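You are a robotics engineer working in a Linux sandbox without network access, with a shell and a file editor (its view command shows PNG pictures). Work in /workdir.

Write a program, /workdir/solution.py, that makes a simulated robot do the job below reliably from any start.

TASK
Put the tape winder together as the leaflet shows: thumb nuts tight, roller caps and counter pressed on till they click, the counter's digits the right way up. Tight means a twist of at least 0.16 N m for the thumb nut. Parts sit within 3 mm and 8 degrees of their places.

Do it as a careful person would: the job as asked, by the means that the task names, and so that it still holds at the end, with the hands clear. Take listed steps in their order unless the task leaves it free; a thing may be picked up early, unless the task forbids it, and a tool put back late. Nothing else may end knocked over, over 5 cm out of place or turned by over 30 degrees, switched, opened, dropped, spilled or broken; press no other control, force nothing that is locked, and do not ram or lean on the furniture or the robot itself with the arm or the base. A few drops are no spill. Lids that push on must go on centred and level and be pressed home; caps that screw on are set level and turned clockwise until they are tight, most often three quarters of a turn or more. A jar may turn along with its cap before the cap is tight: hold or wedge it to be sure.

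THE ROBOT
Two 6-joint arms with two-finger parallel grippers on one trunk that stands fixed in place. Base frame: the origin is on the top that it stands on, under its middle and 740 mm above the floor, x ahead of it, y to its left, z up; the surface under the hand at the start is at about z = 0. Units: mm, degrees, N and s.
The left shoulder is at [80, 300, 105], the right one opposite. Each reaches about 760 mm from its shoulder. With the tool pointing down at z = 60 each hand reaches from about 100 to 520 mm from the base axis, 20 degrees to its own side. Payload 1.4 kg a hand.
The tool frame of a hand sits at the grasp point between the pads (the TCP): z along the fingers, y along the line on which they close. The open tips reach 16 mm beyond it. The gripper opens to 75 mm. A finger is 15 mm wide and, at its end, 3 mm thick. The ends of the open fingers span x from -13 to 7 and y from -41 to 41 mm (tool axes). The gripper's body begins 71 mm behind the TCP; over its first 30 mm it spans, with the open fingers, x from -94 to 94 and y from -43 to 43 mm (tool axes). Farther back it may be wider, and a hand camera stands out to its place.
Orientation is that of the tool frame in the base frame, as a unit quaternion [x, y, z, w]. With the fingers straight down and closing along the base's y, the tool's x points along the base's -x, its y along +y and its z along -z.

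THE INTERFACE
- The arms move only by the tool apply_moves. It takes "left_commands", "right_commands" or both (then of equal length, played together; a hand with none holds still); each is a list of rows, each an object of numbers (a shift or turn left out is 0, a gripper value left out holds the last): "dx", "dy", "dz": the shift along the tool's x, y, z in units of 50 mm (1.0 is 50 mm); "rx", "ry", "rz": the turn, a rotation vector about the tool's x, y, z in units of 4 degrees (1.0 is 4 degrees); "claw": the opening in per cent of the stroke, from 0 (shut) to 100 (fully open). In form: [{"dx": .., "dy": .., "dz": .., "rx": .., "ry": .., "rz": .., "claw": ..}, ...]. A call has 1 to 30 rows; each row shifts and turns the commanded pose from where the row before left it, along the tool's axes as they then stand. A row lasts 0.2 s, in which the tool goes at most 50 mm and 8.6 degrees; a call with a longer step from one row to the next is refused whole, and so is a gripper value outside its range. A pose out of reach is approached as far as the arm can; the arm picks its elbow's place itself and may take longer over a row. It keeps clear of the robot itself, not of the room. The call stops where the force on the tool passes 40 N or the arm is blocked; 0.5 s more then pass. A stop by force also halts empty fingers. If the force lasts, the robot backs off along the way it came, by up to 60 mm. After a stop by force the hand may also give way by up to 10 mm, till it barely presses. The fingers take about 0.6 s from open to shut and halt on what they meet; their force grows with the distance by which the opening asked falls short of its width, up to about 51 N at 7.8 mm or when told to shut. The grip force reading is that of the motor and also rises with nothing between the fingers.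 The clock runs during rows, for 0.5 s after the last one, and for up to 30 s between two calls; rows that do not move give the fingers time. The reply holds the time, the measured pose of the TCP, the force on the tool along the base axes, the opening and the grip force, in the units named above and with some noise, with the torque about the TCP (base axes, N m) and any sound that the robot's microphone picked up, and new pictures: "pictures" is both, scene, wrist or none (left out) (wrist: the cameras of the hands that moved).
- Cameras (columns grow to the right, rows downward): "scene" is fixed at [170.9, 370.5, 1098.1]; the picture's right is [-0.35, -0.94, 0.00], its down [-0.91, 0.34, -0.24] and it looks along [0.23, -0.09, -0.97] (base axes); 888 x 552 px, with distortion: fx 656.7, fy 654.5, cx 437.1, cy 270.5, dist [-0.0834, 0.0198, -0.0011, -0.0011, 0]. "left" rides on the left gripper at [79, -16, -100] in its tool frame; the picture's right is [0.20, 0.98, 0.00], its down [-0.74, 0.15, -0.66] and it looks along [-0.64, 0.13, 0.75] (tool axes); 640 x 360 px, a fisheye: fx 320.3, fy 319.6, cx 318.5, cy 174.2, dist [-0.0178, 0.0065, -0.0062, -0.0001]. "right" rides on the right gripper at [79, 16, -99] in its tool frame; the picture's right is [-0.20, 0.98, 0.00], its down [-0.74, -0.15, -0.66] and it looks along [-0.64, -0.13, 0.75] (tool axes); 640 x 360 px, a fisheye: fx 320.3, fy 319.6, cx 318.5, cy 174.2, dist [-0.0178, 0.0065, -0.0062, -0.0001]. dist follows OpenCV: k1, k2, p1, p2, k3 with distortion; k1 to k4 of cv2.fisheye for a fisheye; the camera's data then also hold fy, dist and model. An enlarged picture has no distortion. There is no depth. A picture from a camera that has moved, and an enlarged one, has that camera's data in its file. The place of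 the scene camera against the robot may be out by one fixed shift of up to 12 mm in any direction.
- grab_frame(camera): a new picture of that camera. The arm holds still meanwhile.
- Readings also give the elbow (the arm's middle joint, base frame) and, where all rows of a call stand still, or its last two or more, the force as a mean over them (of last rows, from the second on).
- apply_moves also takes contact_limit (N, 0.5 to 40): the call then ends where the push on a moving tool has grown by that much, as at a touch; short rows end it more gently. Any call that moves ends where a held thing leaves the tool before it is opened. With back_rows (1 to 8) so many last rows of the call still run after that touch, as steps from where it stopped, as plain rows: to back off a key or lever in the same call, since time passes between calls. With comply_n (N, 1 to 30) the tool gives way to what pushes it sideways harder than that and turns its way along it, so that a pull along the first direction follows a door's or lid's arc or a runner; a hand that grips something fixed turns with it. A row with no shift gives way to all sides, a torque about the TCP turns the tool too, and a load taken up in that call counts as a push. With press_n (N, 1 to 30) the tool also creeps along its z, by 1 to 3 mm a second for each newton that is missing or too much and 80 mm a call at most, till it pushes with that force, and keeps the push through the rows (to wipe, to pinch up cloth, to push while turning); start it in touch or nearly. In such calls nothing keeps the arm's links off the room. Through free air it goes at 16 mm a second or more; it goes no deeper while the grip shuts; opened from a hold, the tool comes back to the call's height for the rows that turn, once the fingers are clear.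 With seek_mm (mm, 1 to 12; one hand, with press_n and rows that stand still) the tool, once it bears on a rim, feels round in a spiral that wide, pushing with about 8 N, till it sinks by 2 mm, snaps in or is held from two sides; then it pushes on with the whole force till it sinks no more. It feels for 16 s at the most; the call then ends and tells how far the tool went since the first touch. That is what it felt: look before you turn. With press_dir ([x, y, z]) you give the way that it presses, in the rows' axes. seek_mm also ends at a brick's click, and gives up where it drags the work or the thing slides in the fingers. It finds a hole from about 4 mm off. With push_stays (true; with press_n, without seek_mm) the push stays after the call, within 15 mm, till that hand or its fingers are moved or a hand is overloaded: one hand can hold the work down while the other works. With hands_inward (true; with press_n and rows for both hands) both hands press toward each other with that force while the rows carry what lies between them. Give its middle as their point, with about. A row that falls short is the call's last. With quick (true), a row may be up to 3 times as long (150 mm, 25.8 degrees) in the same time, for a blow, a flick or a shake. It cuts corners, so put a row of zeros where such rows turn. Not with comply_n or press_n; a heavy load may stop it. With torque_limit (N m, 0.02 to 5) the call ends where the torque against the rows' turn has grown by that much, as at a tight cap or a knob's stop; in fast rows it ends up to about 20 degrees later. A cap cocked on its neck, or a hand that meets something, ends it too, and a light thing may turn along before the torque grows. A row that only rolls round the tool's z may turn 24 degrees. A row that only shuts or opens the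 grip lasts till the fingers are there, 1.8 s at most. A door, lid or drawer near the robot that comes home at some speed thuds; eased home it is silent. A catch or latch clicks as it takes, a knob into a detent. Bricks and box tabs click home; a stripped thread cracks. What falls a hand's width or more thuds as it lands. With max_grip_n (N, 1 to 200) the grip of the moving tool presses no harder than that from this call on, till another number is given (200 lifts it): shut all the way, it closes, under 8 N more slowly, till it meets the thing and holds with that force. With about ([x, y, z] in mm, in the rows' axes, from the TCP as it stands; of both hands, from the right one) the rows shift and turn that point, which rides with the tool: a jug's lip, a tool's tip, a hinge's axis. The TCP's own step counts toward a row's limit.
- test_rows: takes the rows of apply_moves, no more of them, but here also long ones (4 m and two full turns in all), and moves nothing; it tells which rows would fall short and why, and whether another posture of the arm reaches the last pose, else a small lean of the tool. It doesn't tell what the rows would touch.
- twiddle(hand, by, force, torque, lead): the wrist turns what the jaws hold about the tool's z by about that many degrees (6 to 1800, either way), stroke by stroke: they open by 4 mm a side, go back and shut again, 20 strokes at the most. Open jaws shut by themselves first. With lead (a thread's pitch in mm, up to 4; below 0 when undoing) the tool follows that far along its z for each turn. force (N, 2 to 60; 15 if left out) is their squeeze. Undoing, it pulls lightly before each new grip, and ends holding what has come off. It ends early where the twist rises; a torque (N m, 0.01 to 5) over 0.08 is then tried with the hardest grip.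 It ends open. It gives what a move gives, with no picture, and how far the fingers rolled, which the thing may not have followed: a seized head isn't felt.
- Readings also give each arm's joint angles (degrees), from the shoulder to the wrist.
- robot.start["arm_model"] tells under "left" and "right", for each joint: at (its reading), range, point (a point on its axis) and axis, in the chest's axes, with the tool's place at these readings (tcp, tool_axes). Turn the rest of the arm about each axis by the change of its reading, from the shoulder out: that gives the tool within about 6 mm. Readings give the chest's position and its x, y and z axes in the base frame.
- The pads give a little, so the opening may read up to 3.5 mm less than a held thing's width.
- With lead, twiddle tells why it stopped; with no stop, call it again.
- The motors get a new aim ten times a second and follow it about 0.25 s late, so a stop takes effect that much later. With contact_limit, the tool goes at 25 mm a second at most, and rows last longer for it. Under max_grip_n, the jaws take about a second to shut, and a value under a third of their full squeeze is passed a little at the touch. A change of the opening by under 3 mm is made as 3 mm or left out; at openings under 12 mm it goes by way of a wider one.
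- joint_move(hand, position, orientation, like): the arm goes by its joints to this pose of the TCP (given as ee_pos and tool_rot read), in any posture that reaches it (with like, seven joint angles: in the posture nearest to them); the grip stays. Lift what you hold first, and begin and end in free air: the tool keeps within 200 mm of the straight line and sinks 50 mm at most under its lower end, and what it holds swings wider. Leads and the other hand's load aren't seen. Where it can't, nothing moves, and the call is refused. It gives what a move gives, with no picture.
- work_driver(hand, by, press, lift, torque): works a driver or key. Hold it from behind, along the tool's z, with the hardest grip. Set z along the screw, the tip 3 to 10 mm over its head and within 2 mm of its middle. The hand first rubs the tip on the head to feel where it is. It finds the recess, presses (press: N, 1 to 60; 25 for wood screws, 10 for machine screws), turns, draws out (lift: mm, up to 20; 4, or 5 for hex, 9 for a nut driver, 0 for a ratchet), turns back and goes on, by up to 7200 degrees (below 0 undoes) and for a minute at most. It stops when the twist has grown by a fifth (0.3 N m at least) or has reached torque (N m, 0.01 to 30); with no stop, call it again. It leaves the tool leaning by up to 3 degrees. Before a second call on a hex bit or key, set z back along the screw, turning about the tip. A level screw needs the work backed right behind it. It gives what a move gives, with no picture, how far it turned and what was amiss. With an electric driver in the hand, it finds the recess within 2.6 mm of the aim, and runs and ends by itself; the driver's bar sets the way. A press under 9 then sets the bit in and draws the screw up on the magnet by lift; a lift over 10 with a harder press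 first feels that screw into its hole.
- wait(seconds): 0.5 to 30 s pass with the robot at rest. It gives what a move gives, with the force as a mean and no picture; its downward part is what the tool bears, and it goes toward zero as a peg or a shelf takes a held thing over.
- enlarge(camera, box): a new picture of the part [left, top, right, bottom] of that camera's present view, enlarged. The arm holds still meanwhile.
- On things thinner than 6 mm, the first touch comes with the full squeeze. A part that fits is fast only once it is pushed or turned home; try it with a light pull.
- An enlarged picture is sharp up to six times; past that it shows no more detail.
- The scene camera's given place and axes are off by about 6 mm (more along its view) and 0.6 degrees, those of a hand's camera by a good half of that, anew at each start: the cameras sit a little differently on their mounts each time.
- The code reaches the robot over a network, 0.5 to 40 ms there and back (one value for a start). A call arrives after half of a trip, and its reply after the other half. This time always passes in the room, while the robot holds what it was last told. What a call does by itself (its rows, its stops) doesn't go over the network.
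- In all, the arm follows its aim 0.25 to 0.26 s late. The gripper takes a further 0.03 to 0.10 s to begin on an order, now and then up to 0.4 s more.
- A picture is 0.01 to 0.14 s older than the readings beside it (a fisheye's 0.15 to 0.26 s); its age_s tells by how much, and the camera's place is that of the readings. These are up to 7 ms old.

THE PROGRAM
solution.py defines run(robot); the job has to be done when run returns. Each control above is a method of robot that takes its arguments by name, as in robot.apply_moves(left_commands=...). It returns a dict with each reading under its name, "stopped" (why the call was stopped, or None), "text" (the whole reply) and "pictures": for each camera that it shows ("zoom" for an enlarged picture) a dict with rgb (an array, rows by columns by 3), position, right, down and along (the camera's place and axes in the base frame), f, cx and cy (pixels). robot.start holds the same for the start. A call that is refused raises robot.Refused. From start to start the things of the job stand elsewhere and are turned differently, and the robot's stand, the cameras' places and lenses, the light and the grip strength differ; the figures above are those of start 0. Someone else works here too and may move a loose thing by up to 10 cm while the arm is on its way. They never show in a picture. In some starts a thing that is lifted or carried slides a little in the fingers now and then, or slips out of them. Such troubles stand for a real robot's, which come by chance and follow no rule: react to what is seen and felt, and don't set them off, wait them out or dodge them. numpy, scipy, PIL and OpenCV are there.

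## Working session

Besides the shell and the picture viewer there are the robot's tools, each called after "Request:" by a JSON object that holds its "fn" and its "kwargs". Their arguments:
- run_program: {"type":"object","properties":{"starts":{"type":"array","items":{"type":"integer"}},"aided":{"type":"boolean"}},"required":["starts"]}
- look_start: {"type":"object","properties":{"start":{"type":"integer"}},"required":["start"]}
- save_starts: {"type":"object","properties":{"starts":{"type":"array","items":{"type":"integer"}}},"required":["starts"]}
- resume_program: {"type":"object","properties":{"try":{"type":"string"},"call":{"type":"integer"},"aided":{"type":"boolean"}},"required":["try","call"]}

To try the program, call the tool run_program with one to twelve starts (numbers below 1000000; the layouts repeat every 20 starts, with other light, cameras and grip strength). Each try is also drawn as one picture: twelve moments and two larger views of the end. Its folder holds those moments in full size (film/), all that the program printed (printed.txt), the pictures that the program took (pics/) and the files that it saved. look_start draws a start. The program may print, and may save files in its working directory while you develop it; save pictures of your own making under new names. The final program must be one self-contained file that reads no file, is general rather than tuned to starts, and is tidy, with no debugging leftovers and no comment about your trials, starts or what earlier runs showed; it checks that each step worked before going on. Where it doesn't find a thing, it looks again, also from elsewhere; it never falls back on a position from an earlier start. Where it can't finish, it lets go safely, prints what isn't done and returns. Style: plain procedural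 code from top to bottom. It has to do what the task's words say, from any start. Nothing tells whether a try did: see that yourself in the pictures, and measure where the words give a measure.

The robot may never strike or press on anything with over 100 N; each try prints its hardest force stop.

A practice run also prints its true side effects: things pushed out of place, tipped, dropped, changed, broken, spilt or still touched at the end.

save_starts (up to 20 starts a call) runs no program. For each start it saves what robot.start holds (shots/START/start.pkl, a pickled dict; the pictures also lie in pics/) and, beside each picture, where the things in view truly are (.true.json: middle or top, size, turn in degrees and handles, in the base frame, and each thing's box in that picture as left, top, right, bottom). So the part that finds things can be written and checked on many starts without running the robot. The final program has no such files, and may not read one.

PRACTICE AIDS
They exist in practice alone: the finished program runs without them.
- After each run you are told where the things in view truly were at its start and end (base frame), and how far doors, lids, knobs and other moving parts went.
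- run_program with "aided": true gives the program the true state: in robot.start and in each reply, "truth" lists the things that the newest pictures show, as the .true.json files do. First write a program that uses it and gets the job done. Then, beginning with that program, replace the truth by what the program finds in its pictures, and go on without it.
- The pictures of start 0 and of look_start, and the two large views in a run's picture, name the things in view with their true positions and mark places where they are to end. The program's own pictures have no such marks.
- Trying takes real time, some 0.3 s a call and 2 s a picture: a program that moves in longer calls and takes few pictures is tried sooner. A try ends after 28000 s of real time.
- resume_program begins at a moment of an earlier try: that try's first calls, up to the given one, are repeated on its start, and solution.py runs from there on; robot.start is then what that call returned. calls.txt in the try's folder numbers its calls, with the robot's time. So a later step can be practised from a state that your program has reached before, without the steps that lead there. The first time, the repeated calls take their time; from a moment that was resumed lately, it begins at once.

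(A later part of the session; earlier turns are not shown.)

```bash
cd /workdir; cat dev/vc.py dev/vo.py dev/mv.py; python3 dev/vo.py 038_start1 "[271,276,283,327]" 2 800; python3 dev/mv.py 038_start1 266 330
```

```text
# raw zoom pictures at calls: vc.py RUN "[calls]" cols width
import sys,glob,os,cv2;sys.path.insert(0,'/workdir/dev');from sheet import sheet
d=sorted(glob.glob('/workdir/runs/'+sys.argv[1]+'*'))[-1]
calls=[int(l.split()[0]) for l in open(d+'/calls.txt') if 'enlarge' in l]
fs=sorted(glob.glob(d+'/pics/*zoom.png'),key=lambda f:int(os.path.basename(f).split('_')[0]))
calls=calls[len(calls)-len(fs):]
ims=[]
for c in eval(sys.argv[2]):
    if c in calls:
        im=cv2.imread(fs[calls.index(c)])[...,::-1].copy();cv2.putText(im,str(c),(5,40),0,1.3,(255,255,0),3);ims.append(im)
sheet(ims,'/workdir/pics/s.png',int(sys.argv[3]),None,int(sys.argv[4]))
# overlays at calls: vo.py RUN "[calls]" cols width  (last overlay of each call)
import sys,glob,os,cv2,pickle;sys.path.insert(0,'/workdir/dev');from sheet import sheet
d=sorted(glob.glob('/workdir/runs/'+sys.argv[1]+'*'))[-1]
ims=[]
for c in eval(sys.argv[2]):
    for f in sorted(glob.glob(d+'/v*_c%d.jpg'%c))[-int(sys.argv[5] if len(sys.argv)>5 else 1):]: ims.append(cv2.imread(f)[...,::-1])
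sheet(ims,'/workdir/pics/s.png',int(sys.argv[3]),None,int(sys.argv[4]))
import sys;sys.path.insert(0,'/workdir/dev')
exec(open('/workdir/dev/off.py').read())
D=load(sys.argv[1])
np.set_printoptions(precision=1)
for m in D['moves']:
    if int(sys.argv[2])<=m['call']<=int(sys.argv[3]): print(m['call'],'t%.0f'%m['t'],'tool',m['tool'][:3,3],'r%d'%radius(m['tool'][:3,3]),'q',m['q'],'lead',m['aim']-m['q'],'F',m['F'],'gap',m['gap'],m['gf'],(m['stopped'] or '')[:40])
266 t504 tool [323.8 219.6  63.5] r275 q [ 16.1 -13.7 133.1  32.6  86.2  -6.2] lead [ 0.5 -0.   0.  -0.2  0.1 -0. ] F [-0.8, 0.9, 0.5] gap 32.9 12.3 
267 t507 tool [324.2 217.8  63.5] r276 q [ 16.5 -13.7 133.2  32.3  86.2  -6.2] lead [ 0.3 -0.  -0.   0.6 -0.   0. ] F [0.7, 0.3, -0.6] gap 32.9 12.5 
269 t509 tool [323.8 217.8  57.3] r276 q [ 16.6 -11.8 132.6  32.8  86.3  -6.1] lead [-0.1  1.8  0.5 -0.4 -0.2 -0.1] F [-4.4, 0.6, 6.3] gap 32.9 12.4 
270 t510 tool [326.6 216.9  55.1] r279 q [ 16.5 -11.1 132.7  31.8  86.1  -6.2] lead [ 0.1  0.3  0.3 -1.6  0.2 -0.1] F [-1.0, 0.5, 0.4] gap 32.9 12.2 
272 t512 tool [324.1 218.6  66.4] r276 q [ 16.3 -14.3 133.1  32.6  86.1  -6.5] lead [ 0.1 -0.8  0.6  0.4 -0.2 -0.1] F [2.2, -0.4, 0.0] gap 32.9 12.6 
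274 t514 tool [321.7 218.2  57.5] r274 q [ 16.6 -12.  132.7  33.2  86.2  -6.5] lead [-0.3  2.2  0.4 -0.7 -0.1 -0. ] F [-4.4, 1.4, 7.1] gap 32.9 11.9 
275 t515 tool [326.4 217.1  58. ] r278 q [ 16.5 -11.9 132.9  31.8  86.1  -6.4] lead [ 0.2  0.9  0.2 -1.1  0.1 -0.1] F [-0.1, 0.0, 1.2] gap 32.9 12.3 
277 t517 tool [323.1 217.9  66.2] r275 q [ 16.6 -14.5 133.3  32.6  86.2  -6.3] lead [-0.1 -0.7  0.5  0.4 -0.2  0.2] F [1.1, -0.3, 0.2] gap 32.9 12.8 
279 t520 tool [324.6 218.1  66.6] r276 q [ 16.3 -14.5 133.3  32.2  86.   -6.4] lead [ 0.2  0.  -0.   0.6  0.2  0.1] F [1.2, -0.6, 0.6] gap 32.9 12.5 
281 t522 tool [322.9 218.3  57.2] r275 q [ 16.5 -12.1 132.9  32.7  86.2  -6.3] lead [-0.2  2.   0.4 -0.5 -0.2 -0.1] F [-3.4, 0.4, 5.7] gap 32.9 12.2 
282 t523 tool [326.9 217.4  55.1] r279 q [ 16.3 -11.4 133.1  31.4  86.   -6.4] lead [ 0.2  0.3  0.3 -1.2  0.2  0.1] F [1.2, -1.3, 0.7] gap 32.9 12.1 
284 t524 tool [324.8 217.4  67. ] r277 q [ 16.5 -14.4 133.1  32.3  86.1  -6.3] lead [-0.3 -0.8  0.6  0.6 -0.3 -0.2] F [2.0, -1.0, -0.1] gap 32.9 13.1 
286 t527 tool [322.8 218.5  57.2] r275 q [ 16.3 -11.8 132.7  33.   86.   -6.3] lead [ 0.2  2.   0.4 -0.7  0.2  0.1] F [-4.9, 1.1, 5.6] gap 32.9 13.2 
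287 t528 tool [326.6 216.9  56.7] r279 q [ 16.4 -11.5 132.7  31.8  86.   -6.3] lead [-0.1  0.6  0.3 -1.4 -0.  -0.1] F [0.7, -0.5, 1.3] gap 32.9 12.6 
289 t530 tool [324.3 218.2  67.4] r276 q [ 16.4 -14.5 133.1  32.6  86.2  -6.2] lead [ 0.1 -0.7  0.7  0.4  0.1 -0.1] F [1.8, -1.0, 0.2] gap 32.9 11.9 
291 t532 tool [322.2 218.8  57.2] r274 q [ 16.4 -11.7 132.5  33.4  86.2  -6.3] lead [ 0.   1.9  0.6 -0.8  0.   0.1] F [-3.3, 0.7, 6.7] gap 32.9 12.6 
292 t533 tool [327.  218.1  57.4] r279 q [ 16.2 -11.5 132.5  32.1  86.1  -6.3] lead [ 0.2  0.7  0.4 -1.3  0.1 -0.1] F [-0.7, 0.0, 0.9] gap 32.9 12.3 
294 t534 tool [323.  218.5  67.7] r275 q [ 16.4 -14.9 133.3  32.7  86.1  -6.3] lead [-0.1 -0.3  0.5  0.2 -0.1 -0. ] F [2.6, -0.9, 0.0] gap 32.9 12.4 
296 t537 tool [323.2 217.9  63.5] r275 q [ 16.5 -14.  133.4  32.3  86.2  -6.3] lead [-0.2  0.5 -0.1  0.6 -0.1 -0. ] F [0.1, 1.0, 0.8] gap 32.9 12.2 
298 t539 tool [322.5 218.7  57. ] r274 q [ 16.4 -12.1 132.9  32.8  86.2  -6.3] lead [ 0.1  1.9  0.4 -0.5  0.   0. ] F [-3.5, 0.8, 5.6] gap 32.9 12.6 
299 t540 tool [326.4 218.2  55.6] r278 q [ 16.2 -11.5 133.   31.6  86.1  -6.3] lead [ 0.2  0.4  0.4 -1.4  0.1 -0.1] F [-0.7, -0.5, 0.9] gap 32.9 12.2 
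301 t541 tool [326.4 218.2  55.5] r278 q [ 16.2 -11.5 133.   31.6  86.1  -6.3] lead [ 0.2  0.4  0.3 -1.3  0.1 -0.1] F [-0.2, -0.5, 1.0] gap 32.9 13.1 
302 t543 tool [326.3 218.2  79.4] r278 q [ 16.3 -12.9 128.4  37.6  86.1  -6.4] lead [-0.  -0.8 -0.7  0.7 -0.   0.1] F [-0.6, -1.6, -1.0] gap 32.9 12.5 
303 t546 tool [246.7 417.2  45.6] r220 q [-32.1 -18.6 138.8  39.8  88.6  -2.1] lead [-0.6 -0.3  0.2  0.3  0.4  0. ] F [-0.2, 0.3, 1.1] gap 33.1 9.1 
304 t546 tool [246.5 417.5  45.6] r220 q [-32.2 -18.7 138.9  39.8  88.6  -2.1] lead [-0.4 -0.2  0.1  0.4  0.4  0. ] F [0.6, -0.5, -0.6] gap 33.1 8.2 
305 t550 tool [247.3 419.2  23.7] r221 q [-32.5 -16.3 142.5  33.8  88.4  -2.7] lead [ 0.3  0.8  0.7 -1.   0.   0.1] F [-0.8, -1.1, 4.3] gap 33.1 8.3 
306 t551 tool [247.6 418.4  23.6] r221 q [-32.2 -16.2 142.5  33.9  88.5  -2.7] lead [-0.3  0.3  0.5  0.6 -0.1  0. ] F [-0.5, 0.3, 1.7] gap 33.1 8.2 
307 t552 tool [247.7 418.3  23.6] r221 q [-32.1 -16.2 142.5  33.8  88.5  -2.7] lead [-0.  0. -0.  0. -0. -0.] F [-0.8, 0.6, -0.4] gap 33.1 8.6 
308 t553 tool [247.5 418.4  23.6] r221 q [-32.3 -16.3 142.5  33.8  88.4  -2.8] lead [ 0.1  0.  -0.   0.   0.1  0.1] F [-0.3, 0.0, -0.6] gap 46.0 0.0 
309 t554 tool [247.4 418.5  63.1] r221 q [-32.3 -19.2 135.   44.3  88.5  -2.7] lead [-0.  -0.8 -0.6  0.6 -0.1 -0.1] F [0.5, 0.3, -0.7] gap 46.0 0.2 
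310 t557 tool [213.1 396.7 176.7] r181 q [-32.3 -21.4 109.6  78.2  88.4  -2.5] lead [-0.4 -0.2 -0.9  0.8 -0.2 -0.5] F [0.3, 0.3, -2.1] gap 46.0 0.1 
311 t558 tool [213.1 396.8 176.8] r181 q [-32.4 -21.4 109.6  78.2  88.4  -2.5] lead [-0.3 -0.2 -0.8  0.8 -0.2 -0.4] F [0.1, 0.3, -2.4] gap 46.0 0.0 
314 t570 tool [212.6 396.8 177.2] r180 q [-32.4 -21.5 109.5  78.3  88.4  -2.6] lead [-0.3 -0.1 -0.8  0.7 -0.2 -0.4] F [0.4, -0.7, -1.3] gap 52.2 0.0 
315 t572 tool [248.  417.8  55.2] r221 q [-31.8 -13.8 132.5  46.5  88.9  -2.3] lead [ 0.3  0.4  0.6 -0.8  0.6  0.4] F [-0.3, 0.7, 2.0] gap 52.2 0.2 
316 t573 tool [248.  417.8  55.2] r221 q [-31.8 -13.8 132.5  46.5  88.9  -2.3] lead [ 0.3  0.4  0.6 -0.8  0.6  0.4] F [-0.9, 0.3, 2.1] gap 52.2 0.1 
318 t575 tool [247.5 419.7  26.4] r222 q [-32.4 -11.7 137.8  38.7  88.8  -2.4] lead [ 0.3  0.6  0.4 -0.4  0.  -0. ] F [-0.1, -0.2, 1.8] gap 52.2 0.0 
320 t578 tool [247.  419.5  21.9] r221 q [-32.4 -10.4 137.8  38.4  88.7  -2.5] lead [0.1 0.  0.  0.4 0.1 0.2] F [-0.6, -0.9, -0.2] gap 52.2 0.0 
321 t581 tool [247.8 419.6  24.5] r222 q [-32.3 -11.2 137.9  38.4  88.8  -2.5] lead [-0.2  0.7 -0.1  0.  -0.1 -0. ] F [0.3, -0.4, 0.8] gap 52.2 0.1 
322 t583 tool [247.3 419.7  23. ] r222 q [-32.4 -10.8 137.9  38.4  88.7  -2.6] lead [-0.   0.3 -0.1  0.1 -0.   0.1] F [-0.5, 1.2, -0.6] gap 32.9 10.6 
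323 t584 tool [246.6 419.7  47.1] r221 q [-32.5 -12.7 133.5  45.   88.7  -2.5] lead [ 0.1 -0.9 -0.6  0.5 -0.  -0.2] F [0.7, -0.2, -2.2] gap 32.9 10.5 
325 t588 tool [326.1 215.6 103.8] r279 q [ 17.3  -2.2 111.2  56.7  86.9  -6.4] lead [ 0.1  0.9 -1.1  0.9 -0.3 -0.2] F [-2.3, 1.3, -2.2] gap 32.9 10.9 
326 t589 tool [326.1 215.6 103.9] r279 q [ 17.3  -2.2 111.2  56.8  86.9  -6.4] lead [ 0.1  0.9 -1.1  0.9 -0.3 -0.2] F [-1.7, 1.6, -1.4] gap 32.9 10.9 
328 t591 tool [325.4 216.2 140.8] r278 q [ 17.2  -2.  102.7  65.6  86.9  -6.4] lead [ 0.1  0.2 -1.1  0.8  0.   0. ] F [-0.2, 0.2, -1.3] gap 32.9 10.8 
329 t593 tool [309.5 300.7 199.7] r249 q [ -0.2 -10.9  97.6  74.   88.4  -2.6] lead [-0.3 -0.5 -0.8  0.7  0.6  0.5] F [1.4, -0.4, -1.1] gap 32.9 10.8 
330 t594 tool [309.6 301.2 199.8] r249 q [ -0.3 -10.9  97.5  74.1  88.4  -2.6] lead [-0.2 -0.5 -0.7  0.6  0.5  0.4] F [0.5, -1.3, -2.2] gap 32.9 10.6 
```

View /workdir/pics/s.png

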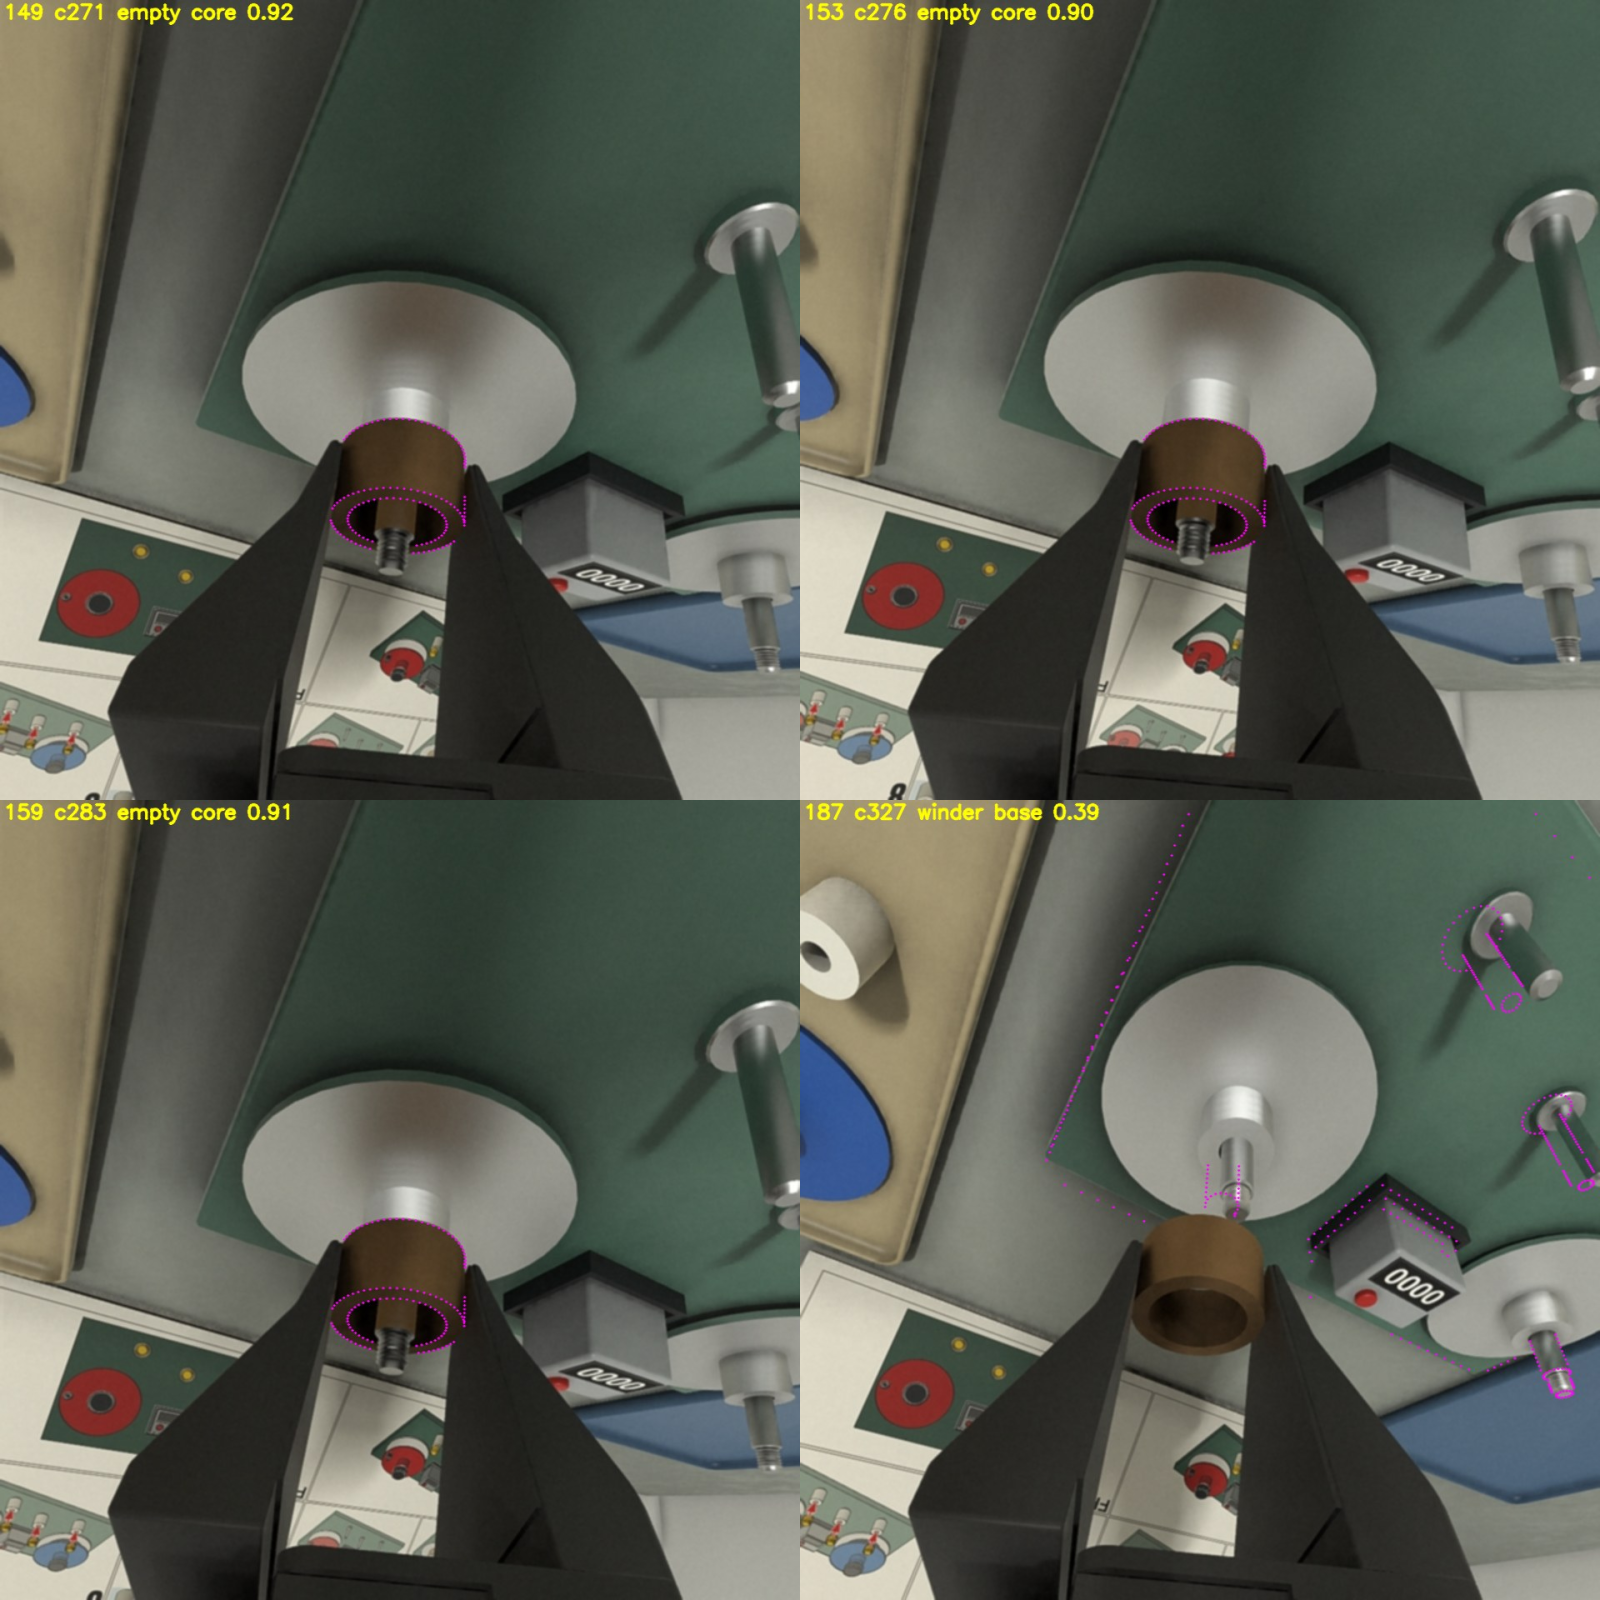

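```bash
cd /workdir; for r in runs/03[458]_*; do echo $r; grep -E "=====|lowered" $r/log.txt | awk '/=====/{j=$3" "$4} /lowered/{ if (j ~ /core|roll$/) print j, $0}' | sed -E 's/ +/ /g' | cut -c1-110 ; done
```

```text
runs/034_start10
runs/034_start12
runs/034_start14
runs/034_start15
runs/034_start16
runs/034_start9
runs/035_start10
empty core [188] lowered [ 2.1 -0.38 11.67 -0.22 -9.19 19.86] inside 14.5 [2.7, 1.6, 2.7]
full roll [243] lowered [ 0.04 0.85 9.95 7.58 -3.64 129.49] inside 14.5 [1.4, -0.1, 1.7]
runs/035_start12
empty core [235] lowered [ 1.45 0.52 13.48 1.09 -8.74 30.03] inside 14.5 [1.7, 0.7, 2.1]
full roll [296] lowered [ -1.32 0.54 9.94 8.02 -2.68 139.73] inside 14.5 [-0.5, -0.5, 0.2]
runs/035_start15
empty core [288] lowered [ 0.13 1.43 13.04 8.02 -3.94 119.66] inside 14.5 [-0.6, -0.4, 2.4]
full roll [350] lowered [ -1.76 1.65 9.11 8.58 -2.87 139.66] inside 14.5 [0.5, -0.1, 1.3]
runs/035_start9
empty core [307] lowered [ -0.7 1.03 12.36 9.34 -3.45 129.5 ] inside 14.5 [-0.9, -0.1, 0.1]
full roll [371] lowered [ -1.8 1.56 8.17 8.91 -3.37 139.58] inside 14.5 [-3.4, -1.0, -0.4]
runs/038_start1
empty core [271] lowered [ -0.79 1.53 14.15 5.46 -4.05 110.09] inside 14.5 [-1.0, 0.5, 0.4]
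empty core [276] lowered [ -0.89 1.74 17.02 6.11 -4.36 109.76] inside 14.5 [-0.1, 0.0, 1.2]
empty core [283] lowered [ -0.85 1.85 14.24 5.79 -4.22 109.92] inside 14.5 [1.2, -1.3, 0.7]
empty core [288] lowered [ -0.72 1.95 15.5 5.67 -4.32 109.92] inside 14.5 [0.7, -0.5, 1.3]
empty core [293] lowered [ -1.1 1.68 16.35 5.67 -4.15 109.98] inside 14.5 [-0.7, 0.0, 0.9]
empty core [300] lowered [ -0.91 1.28 14.78 5.75 -4.21 109.97] inside 14.5 [-0.7, -0.5, 0.9]
empty core [345] lowered [ -0.72 1.67 16.83 6.86 -3.21 119.92] inside 14.5 [-1.3, 0.5, 2.3]
empty core [350] lowered [ -1.03 1.62 14.84 6.45 -3.47 119.73] inside 14.5 [-1.0, 0.7, 1.5]
empty core [356] lowered [ -0.73 1.69 15.1 5.42 -3.64 119.94] inside 14.5 [-0.3, -0.7, 1.3]
empty core [364] lowered [ -0.85 1.62 16.19 7.02 -3.65 119.8 ] inside 14.5 [-0.9, 0.5, 2.4]
empty core [373] lowered [ -0.71 1.7 15.86 6.31 -3.57 119.93] inside 14.5 [-0.5, 0.0, 2.0]
empty core [378] lowered [ 1.8 -3.29 16.66 5.09 -2.77 119.93] inside 14.5 [-1.7, 0.5, 3.7]
empty core [413] lowered [ -0.95 1.69 16.03 6.17 -3.15 119.44] inside 14.5 [-1.3, -0.4, 1.4]
empty core [419] lowered [ -0.94 1.75 17.24 6.33 -3.51 119.83] inside 14.5 [-1.3, 1.3, 1.1]
empty core [424] lowered [ -1.05 1.73 16.35 6.66 -3.61 119.81] inside 14.5 [-0.7, 1.1, 0.6]
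empty core [429] lowered [ -0.99 1.77 17.62 6.9 -3.72 119.77] inside 14.5 [-1.7, 0.7, 2.1]
empty core [434] lowered [ 1.65 -2.44 16.68 5.63 -3.1 119.74] inside 14.5 [-2.9, 1.1, 4.1]
empty core [439] lowered [ -0.85 1.78 16.52 6.75 -3.7 119.79] inside 14.5 [-0.9, 0.4, 0.7]
empty core [455] lowered [ -1.09 1.65 16.26 6.29 -3.34 120.18] inside 14.5 [-0.8, 0.5, 0.3]
empty core [460] lowered [ -0.68 1.76 17.63 6.6 -3.58 119.64] inside 14.5 [-2.0, 0.5, 1.7]
empty core [465] lowered [ 0.92 -1.35 16.6 5.89 -3.14 119.84] inside 14.5 [-2.2, 0.9, 3.0]
empty core [470] lowered [ 0.88 -2.19 16.9 5.71 -3.06 119.9 ] inside 14.5 [-1.6, 0.1, 3.7]
empty core [479] lowered [ -0.89 1.74 15.67 5.68 -3.56 119.85] inside 14.5 [-0.1, 0.1, 0.7]
empty core [484] lowered [ -0.4 1.82 15.67 6.21 -3.61 119.69] inside 14.5 [-0.6, 0.3, 1.2]
empty core [529] lowered [ -0.69 1.53 14.82 6.22 -3.71 119.76] inside 14.5 [-0.5, -0.3, 1.6]
empty core [534] lowered [ -0.63 1.67 15.52 6.08 -3.77 119.8 ] inside 14.5 [-0.3, 1.0, 0.9]
empty core [539] lowered [ 2.29 -2.7 16.82 4.96 -3.13 119.81] inside 14.5 [-1.9, 0.7, 3.5]
empty core [545] lowered [ -0.84 1.62 14.87 6.04 -2.98 119.95] inside 14.5 [-1.5, 0.1, 0.9]
empty core [556] lowered [ -0.68 1.53 17.58 6.29 -2.95 119.84] inside 14.5 [-2.1, 0.9, 1.2]
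empty core [561] lowered [ -1.07 1.45 17.64 6.32 -3.84 119.68] inside 14.5 [-1.2, 0.4, 1.6]
full roll [657] lowered [ -1.74 0.69 15.31 8.54 -3.77 139.98] inside 14.5 [-0.7, 0.1, 0.9]
full roll [666] lowered [ -1.72 0.72 13.16 8.55 -2.92 139.65] inside 14.5 [0.0, 0.5, 1.0]
runs/038_start3
empty core [357] lowered [ -0.13 -0.93 17.6 3.9 -2.82 119.92] inside 14.5 [-1.7, 0.3, 3.0]
empty core [364] lowered [ 2.13 0.84 8.69 5.62 -3.45 119.64] inside 14.5 [0.6, -0.1, 1.3]
full roll [445] lowered [ 0.71 1.83 14.72 5.7 -7.71 79.81] inside 14.5 [-0.2, 1.5, 1.7]
full roll [453] lowered [ 0.9 1.37 11.27 4.86 -8.27 79.82] inside 14.5 [-0.3, 1.4, 0.9]
runs/038_start5
empty core [320] lowered [-1.36 0.59 17.91 2.2 -7.72 40.13] inside 14.5 [-0.1, 1.7, 4.7]
empty core [331] lowered [ 1.14 0.93 11.88 1.22 -8.87 39.97] inside 14.5 [1.3, 1.3, 1.2]
full roll [407] lowered [ -1.46 1.02 13.24 9.2 -2.93 139.67] inside 14.5 [-0.6, 0.4, 0.8]
runs/038_start7
empty core [264] lowered [ -1.38 1.13 8.98 5.5 -2.92 120.18] inside 14.5 [-1.4, 0.2, 1.3]
full roll [333] lowered [ -1.56 1.05 11.89 8.04 -2.78 139.66] inside 14.5 [2.4, 0.9, 1.8]
```

```bash
cd /workdir; for r in runs/03[458]_*; do echo -n "$r: "; grep -E "=====|lowered" $r/log.txt | awk '/=====/{if(j!="")printf "%s:%d ", j,n; j=substr($3,1,3) substr($4,1,1); n=0} /lowered/{n++} END{printf "%s:%d\n", j,n}' ; done
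```

```text
runs/034_start10: couN:1 lowf:1 lowf:0
runs/034_start12: couN:1 lowf:0
runs/034_start14: couN:1 lowf:1 lowf:0
runs/034_start15: couN:0
runs/034_start16: couN:1 lowf:1 lowf:0
runs/034_start9: couN:1 lowf:1 lowf:0
runs/035_start10: couN:1 lowf:1 lowf:1 empc:1 fulr:1 uppf:1 craf:1 thun:1 thun:1 guir:1 guir:1 guir:1 rolc:1 rolc:1 rolc:1
runs/035_start12: couN:1 lowf:1 lowf:1 empc:1 fulr:1 uppf:1 craf:1 thun:1 thun:1 guir:1 guir:1 guir:1 rolc:1 rolc:1 rolc:1
runs/035_start15: couN:1 lowf:1 lowf:1 empc:1 fulr:1 uppf:1 craf:1 thun:1 thun:1 guir:1 guir:1 guir:1 rolc:1 rolc:1 rolc:1
runs/035_start9: couN:1 lowf:1 lowf:1 empc:1 fulr:1 uppf:1 craf:1 thun:1 thun:1 guir:1 guir:1 guir:1 rolc:2 rolc:1 rolc:1
runs/038_start1: couN:1 lowf:1 lowf:1 empc:30 fulr:2 uppf:1 craf:0
runs/038_start3: couN:1 lowf:1 lowf:1 empc:2 fulr:2 uppf:1 craf:1 thun:3 thun:0 guir:1 guir:1 guir:1 rolc:2 rolc:1 rolc:1
runs/038_start5: couN:1 lowf:1 lowf:1 empc:2 fulr:1 uppf:1 craf:1 thun:2 thun:1 guir:1 guir:1 guir:1 rolc:1 rolc:1 rolc:1
runs/038_start7: couN:1 lowf:1 lowf:1 empc:1 fulr:1 uppf:1 craf:1 thun:1 thun:1 guir:1 guir:1 guir:1 rolc:1 rolc:1 rolc:1
```

```bash
cd /workdir; ./LL 038_start1 560 900 170 | grep -v "line up\|held?\|\] base \|down \[" | head -90; cat runs/038_start1/printed.txt | tail -30
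```

```text
[561] lowered [ -1.07 1.45 17.64 6.32 -3.84 119.68] inside 14.5 [-1.2, 0.4, 1.6]
[561] TROUBLE the empty core did not find its guide
[561] FAILED JOB empty core
[564] ===== full roll None
[564] plan full roll None inf
[567] tray [625.32 447.14 0. 0. 0. 45. ] 0.78
[567] drag 30 -90 [-60. -40. 0.]
[571] loose full roll [631.62 542.06 2.17] moved [ 0.97 -1.96 0.85] lean 0.16 0.87 0.34
[573] finger [-0.34 -1.21 -3.07] [4.9, 0.8, 4.9]
[574] finger [-1.6 -0.38 -3.19] [6.3, 2.6, 6.0]
[575] loose full roll [619.82 537.14 1.61] moved [-0.55 0.92 -0.56] lean 0.15 0.75 0.3
[576] finger [-1.07 0.87 -3.23] [4.1, 2.6, 4.9]
[577] loose full roll [607.92 530.31 1.53] moved [ 0.11 0.27 -0.07] lean 0.17 0.74 0.35
[578] finger [-2.51 -0.76 -2.85] [4.1, 2.5, 4.8]
[579] loose full roll [594.08 520.62 1.97] moved [0.12 0.36 0.44] lean 0.17 0.74 0.3
[580] finger [-1.07 -0.14 -2.6 ] [5.0, 2.7, 5.1]
[581] loose full roll [583.08 513.21 2.4 ] moved [-0.06 0.29 0.42] lean 0.16 0.73 0.29
[582] finger [-0.8 -0.07 -1.58] [4.7, 2.2, 5.3]
[583] loose full roll [572.34 504.95 2.53] moved [ 1.45 -0.2 0.13] lean 0.16 0.76 0.31
[585] plan full roll ((-8.19), 25, 0) 9.69
[590] loose full roll [571.59 505.36 2.05] moved [-0.75 0.41 -0.47] lean 0.18 0.81 0.28
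[592] loose full roll [571.25 506.05 1.06] moved [-0.34 0.69 -0.99] lean 0.32 0.81 0.33
[592] grasp miss [-0.76 1.78 -1.37 -0.3 -0.36 0.2 ]
[593] gap 57.0 58 15.9
[595] held full roll [ 1.04 0.34 4.98 -0.34 -1.42 0. ] 0.42
[595] TROUBLE the full roll was not seen in the fingers
[598] held full roll [ 1.2 0.42 4.87 -0.18 -1.53 0. ] 0.42
[598] TROUBLE the full roll was not seen in the fingers
[612] plan full roll ((36.68), 16, 0) 1.42
[616] loose full roll [258.88 448.76 0.88] moved [-0. 0.57 1.07] lean 0.12 0.86 0.39
[618] loose full roll [258.55 448.66 0.74] moved [-0.33 -0.1 -0.14] lean 0.18 0.85 0.37
[619] grasp miss [-1.27 -0.94 -0.28 0.15 -1.27 0.21]
[620] gap 57.0 58 17.1
[622] held full roll [ 0.58 0.44 -0.17 0.74 -0.07 -0. ] 0.92
[622] DROP full roll [258.64 448.5 41.41]
[625] TROUBLE dropped on purpose
[633] plan full roll ((37.04), 16, 0) 1.46
[637] loose full roll [255.58 447.95 1.13] moved [0.36 0.6 1.85] lean 0.14 0.87 0.39
[639] loose full roll [256.16 447.23 1.05] moved [ 0.57 -0.72 -0.07] lean 0.15 0.86 0.36
[640] grasp miss [-1.09 -1.47 0.65 -0.06 -0.86 0.02]
[641] gap 57.0 58 17.6
[643] held full roll [ 0.09 0.42 -0.19 0.71 -0.12 -0. ] 0.93
[657] lowered [ -1.74 0.69 15.31 8.54 -3.77 139.98] inside 14.5 [-0.7, 0.1, 0.9]
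[666] lowered [ -1.72 0.72 13.16 8.55 -2.92 139.65] inside 14.5 [0.0, 0.5, 1.0]
[671] on seat full roll [ 1.16 -0.3 -0.22 -0.23 -0.6 -0. ] 0.96 0.27
[671] ===== upper flange None
[671] plan upper flange ((-45.93), 16, 0) 2.04
[675] loose upper flange [306.85 44.14 4.47] moved [-0.56 -0.24 -0.13] lean 0.39 0.82 0.64
[677] loose upper flange [306.59 43.77 4.57] moved [-0.26 -0.37 0.1 ] lean 0.32 0.91 0.74
[680] grasp miss [-0.92 -1.25 -1.04 -0.09 -0.6 0.47]
[681] gap 23.0 24 27.9
[683] held upper flange [-0.17 -0. -0.35 -0.15 0.14 -0. ] 0.84
[683] DROP upper flange [317.33 61.28 47.08]
[686] TROUBLE dropped on purpose
[694] plan upper flange ((-45.04), 16, 0) 2.12
[698] loose upper flange [307.26 50.84 4.71] moved [-0.56 -0.9 1.01] lean 0.35 0.86 0.62
[700] loose upper flange [308.64 51.94 4.6 ] moved [ 1.38 1.1 -0.1 ] lean 0.36 0.91 0.72
[701] grasp miss [-1.65 1.65 0.03 0.09 -0.51 -0.08]
[702] gap 23.2 24 27.3
[704] held upper flange [-0.11 -0.02 0.08 -0.19 -0.1 0. ] 0.85
[712] lowered [ 0.46 -1.04 17.69 -3.18 0.83 140.04] inside 24.3 [-1.6, -0.5, 0.5]
[717] on seat upper flange [ 0.12 -0.2 -0.37 -0.22 -0.02 -0. ] 0.88 0.5
[717] ===== crank flange None
[717] plan crank flange None inf
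[720] tray [-79.44 113.34 0. 0. 0. 51. ] 0.0
[720] drag 25 0 [-10. 10. 0.]
[724] loose crank flange [223.36 -40.97 5.96] moved [0.01 0.63 0.26] lean 0.7 0.91 0.72
[726] finger [-0.15 2.36 -0.51] [0.4, 0.4, 7.3]
[727] finger [-1.81 3.61 -0.32] [1.8, -0.5, 4.2]
[728] loose crank flange [212.54 -31.22 5.75] moved [-0.2 0.2 -0.21] lean 0.44 0.95 1.07
[729] finger [-0.39 2.1 -0.32] [2.4, -2.9, 6.9]
[730] loose crank flange [212.47 -31.21 5.75] moved [-0.01 -0.01 -0.01] lean 0.45 0.96 1.08
[732] plan crank flange None inf
[735] tray [482.68 286.15 0. 0. 0. 39. ] 0.0
[735] drag 25 0 [ 0. 20. 0.]
[739] loose crank flange [212.59 -32.04 6.11] moved [ 0.12 -0.83 0.36] lean 0.67 0.91 0.75
[741] finger [ 0.17 2.89 -0.47] [1.5, -1.2, 7.9]
[742] finger [ 0.22 4.81 -0.47] [1.0, -3.3, 5.3]
[743] loose crank flange [213.11 -17.48 5.71] moved [-0.1 0.45 -0.4 ] lean 0.4 0.96 1.1
[744] finger [-0.03 3.55 -0.63] [0.6, -3.2, 5.3]
[745] loose crank flange [213.09 -10.62 5.51] moved [ 0.02 -0.01 -0.2 ] lean 0.4 0.96 1.05
[747] plan crank flange None inf
[750] tray [490.68 281.5 0. 0. 0. 78. ] 0.0
[750] plan crank flange None inf
[750] TROUBLE there is no way to take the crank flange
[752] plan crank flange None inf
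[755] tray [ 89.12 305.28 0. 0. 0. 48. ] 0.0
[755] plan crank flange None inf
[755] TROUBLE there is no way to take the crank flange
[757] plan crank flange None inf
Trying again: the empty core did not find its guide
Trying again: the base was not where it had been
Trying again: the empty core did not find its guide
Trying again: the empty core did not find its guide
Trying again: the empty core did not find its guide
Trying again: the base was not where it had been
Trying again: the empty core did not find its guide
FAILED empty core
Trying again: the full roll was not seen in the fingers
Trying again: the full roll was not seen in the fingers
Trying again: there is no way to take the crank flange
Trying again: there is no way to take the crank flange
Trying again: there is no way to take the crank flange
Trying again: there is no way to take the crank flange
Trying again: there is no way to take the crank flange
Trying again: there is no way to take the crank flange
Trying again: there is no way to take the crank flange
Trying again: there is no way to take the crank flange
FAILED crank flange
Giving up: the crank flange could not be fitted
Not done: crank flange, thumb nut, thumb nut, guide roller, guide roller, guide roller, roller cap, roller cap, roller cap
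```

```bash
cd /workdir; python3 dev/vo.py 038_start1 "[592,595,598,724]" 2 700; cat dev/off.py; grep -n "crank" runs/038_start1/log.txt | head
```

```text
import glob,os,sys,pickle,time,json
sys.path.insert(0,'/workdir/dev');from sheet import sheet
src=''.join(open(f).read() for f in sorted(glob.glob('/workdir/src/p?.py')))+'\nif "run" not in globals():\n    def run(r): pass\n'+open('/workdir/src/dbg.py').read()
exec(src)
def note(*w): print(*[round(float(x),2) if isinstance(x,(float,np.floating)) else x for x in w])
os.makedirs('/workdir/runs/off',exist_ok=True);os.chdir('/workdir/runs/off')
def load(run):
    D=pickle.load(open(sorted(glob.glob('/workdir/runs/'+run+'*'))[-1]+'/log.pkl','rb'));vars(S).update(D['S'])
    for s in D['shots']: s['pics']=[SimpleNamespace(**{**p,'image':p['image'].astype(np.float32)}) for p in s['pics']]
    return D
def picture_at(run,call,D=None):
    d=sorted(glob.glob('/workdir/runs/'+run+'*'))[-1]
    calls=[int(l.split()[0]) for l in open(d+'/calls.txt') if 'enlarge' in l]
    fs=sorted(glob.glob(d+'/pics/*zoom.png'),key=lambda f:int(os.path.basename(f).split('_')[0]))
    calls=calls[len(calls)-len(fs):]
    f=fs[calls.index(call)];j=json.load(open(f[:-3]+'json'));j['rgb']=cv2.imread(f)[...,::-1]
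    m=[m for m in (D or pickle.load(open(d+'/log.pkl','rb')))['moves'] if m['call']<=call][-1]
    S.q,S.gap=m['q'],m['gap'];S.tool=true_pose(S.q)
    return as_picture(j)
def ck(run,call):
    vars(S).update(pickle.load(open(sorted(glob.glob('/workdir/runs/'+run+'*'))[-1]+'/ck%d.pkl'%call,'rb')))
    for p in S.things:
        if p.name in KINDS: vars(p).update(vars(KINDS[p.name]))
def enlarges(run):
    return [int(l.split()[0]) for l in open(sorted(glob.glob('/workdir/runs/'+run+'*'))[-1]+'/calls.txt') if 'enlarge' in l]
11:[50] found crank flange [223.35 -41.6    5.7 ] -135.72 0.98
702:[717] ===== crank flange None
703:[717] plan crank flange None inf
706:[724] loose crank flange [223.36 -40.97   5.96] moved [0.01 0.63 0.26] lean 0.7 0.91 0.72
709:[728] loose crank flange [212.54 -31.22   5.75] moved [-0.2   0.2  -0.21] lean 0.44 0.95 1.07
711:[730] loose crank flange [212.47 -31.21   5.75] moved [-0.01 -0.01 -0.01] lean 0.45 0.96 1.08
712:[732] plan crank flange None inf
715:[739] loose crank flange [212.59 -32.04   6.11] moved [ 0.12 -0.83  0.36] lean 0.67 0.91 0.75
718:[743] loose crank flange [213.11 -17.48   5.71] moved [-0.1   0.45 -0.4 ] lean 0.4 0.96 1.1
720:[745] loose crank flange [213.09 -10.62   5.51] moved [ 0.02 -0.01 -0.2 ] lean 0.4 0.96 1.05
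```

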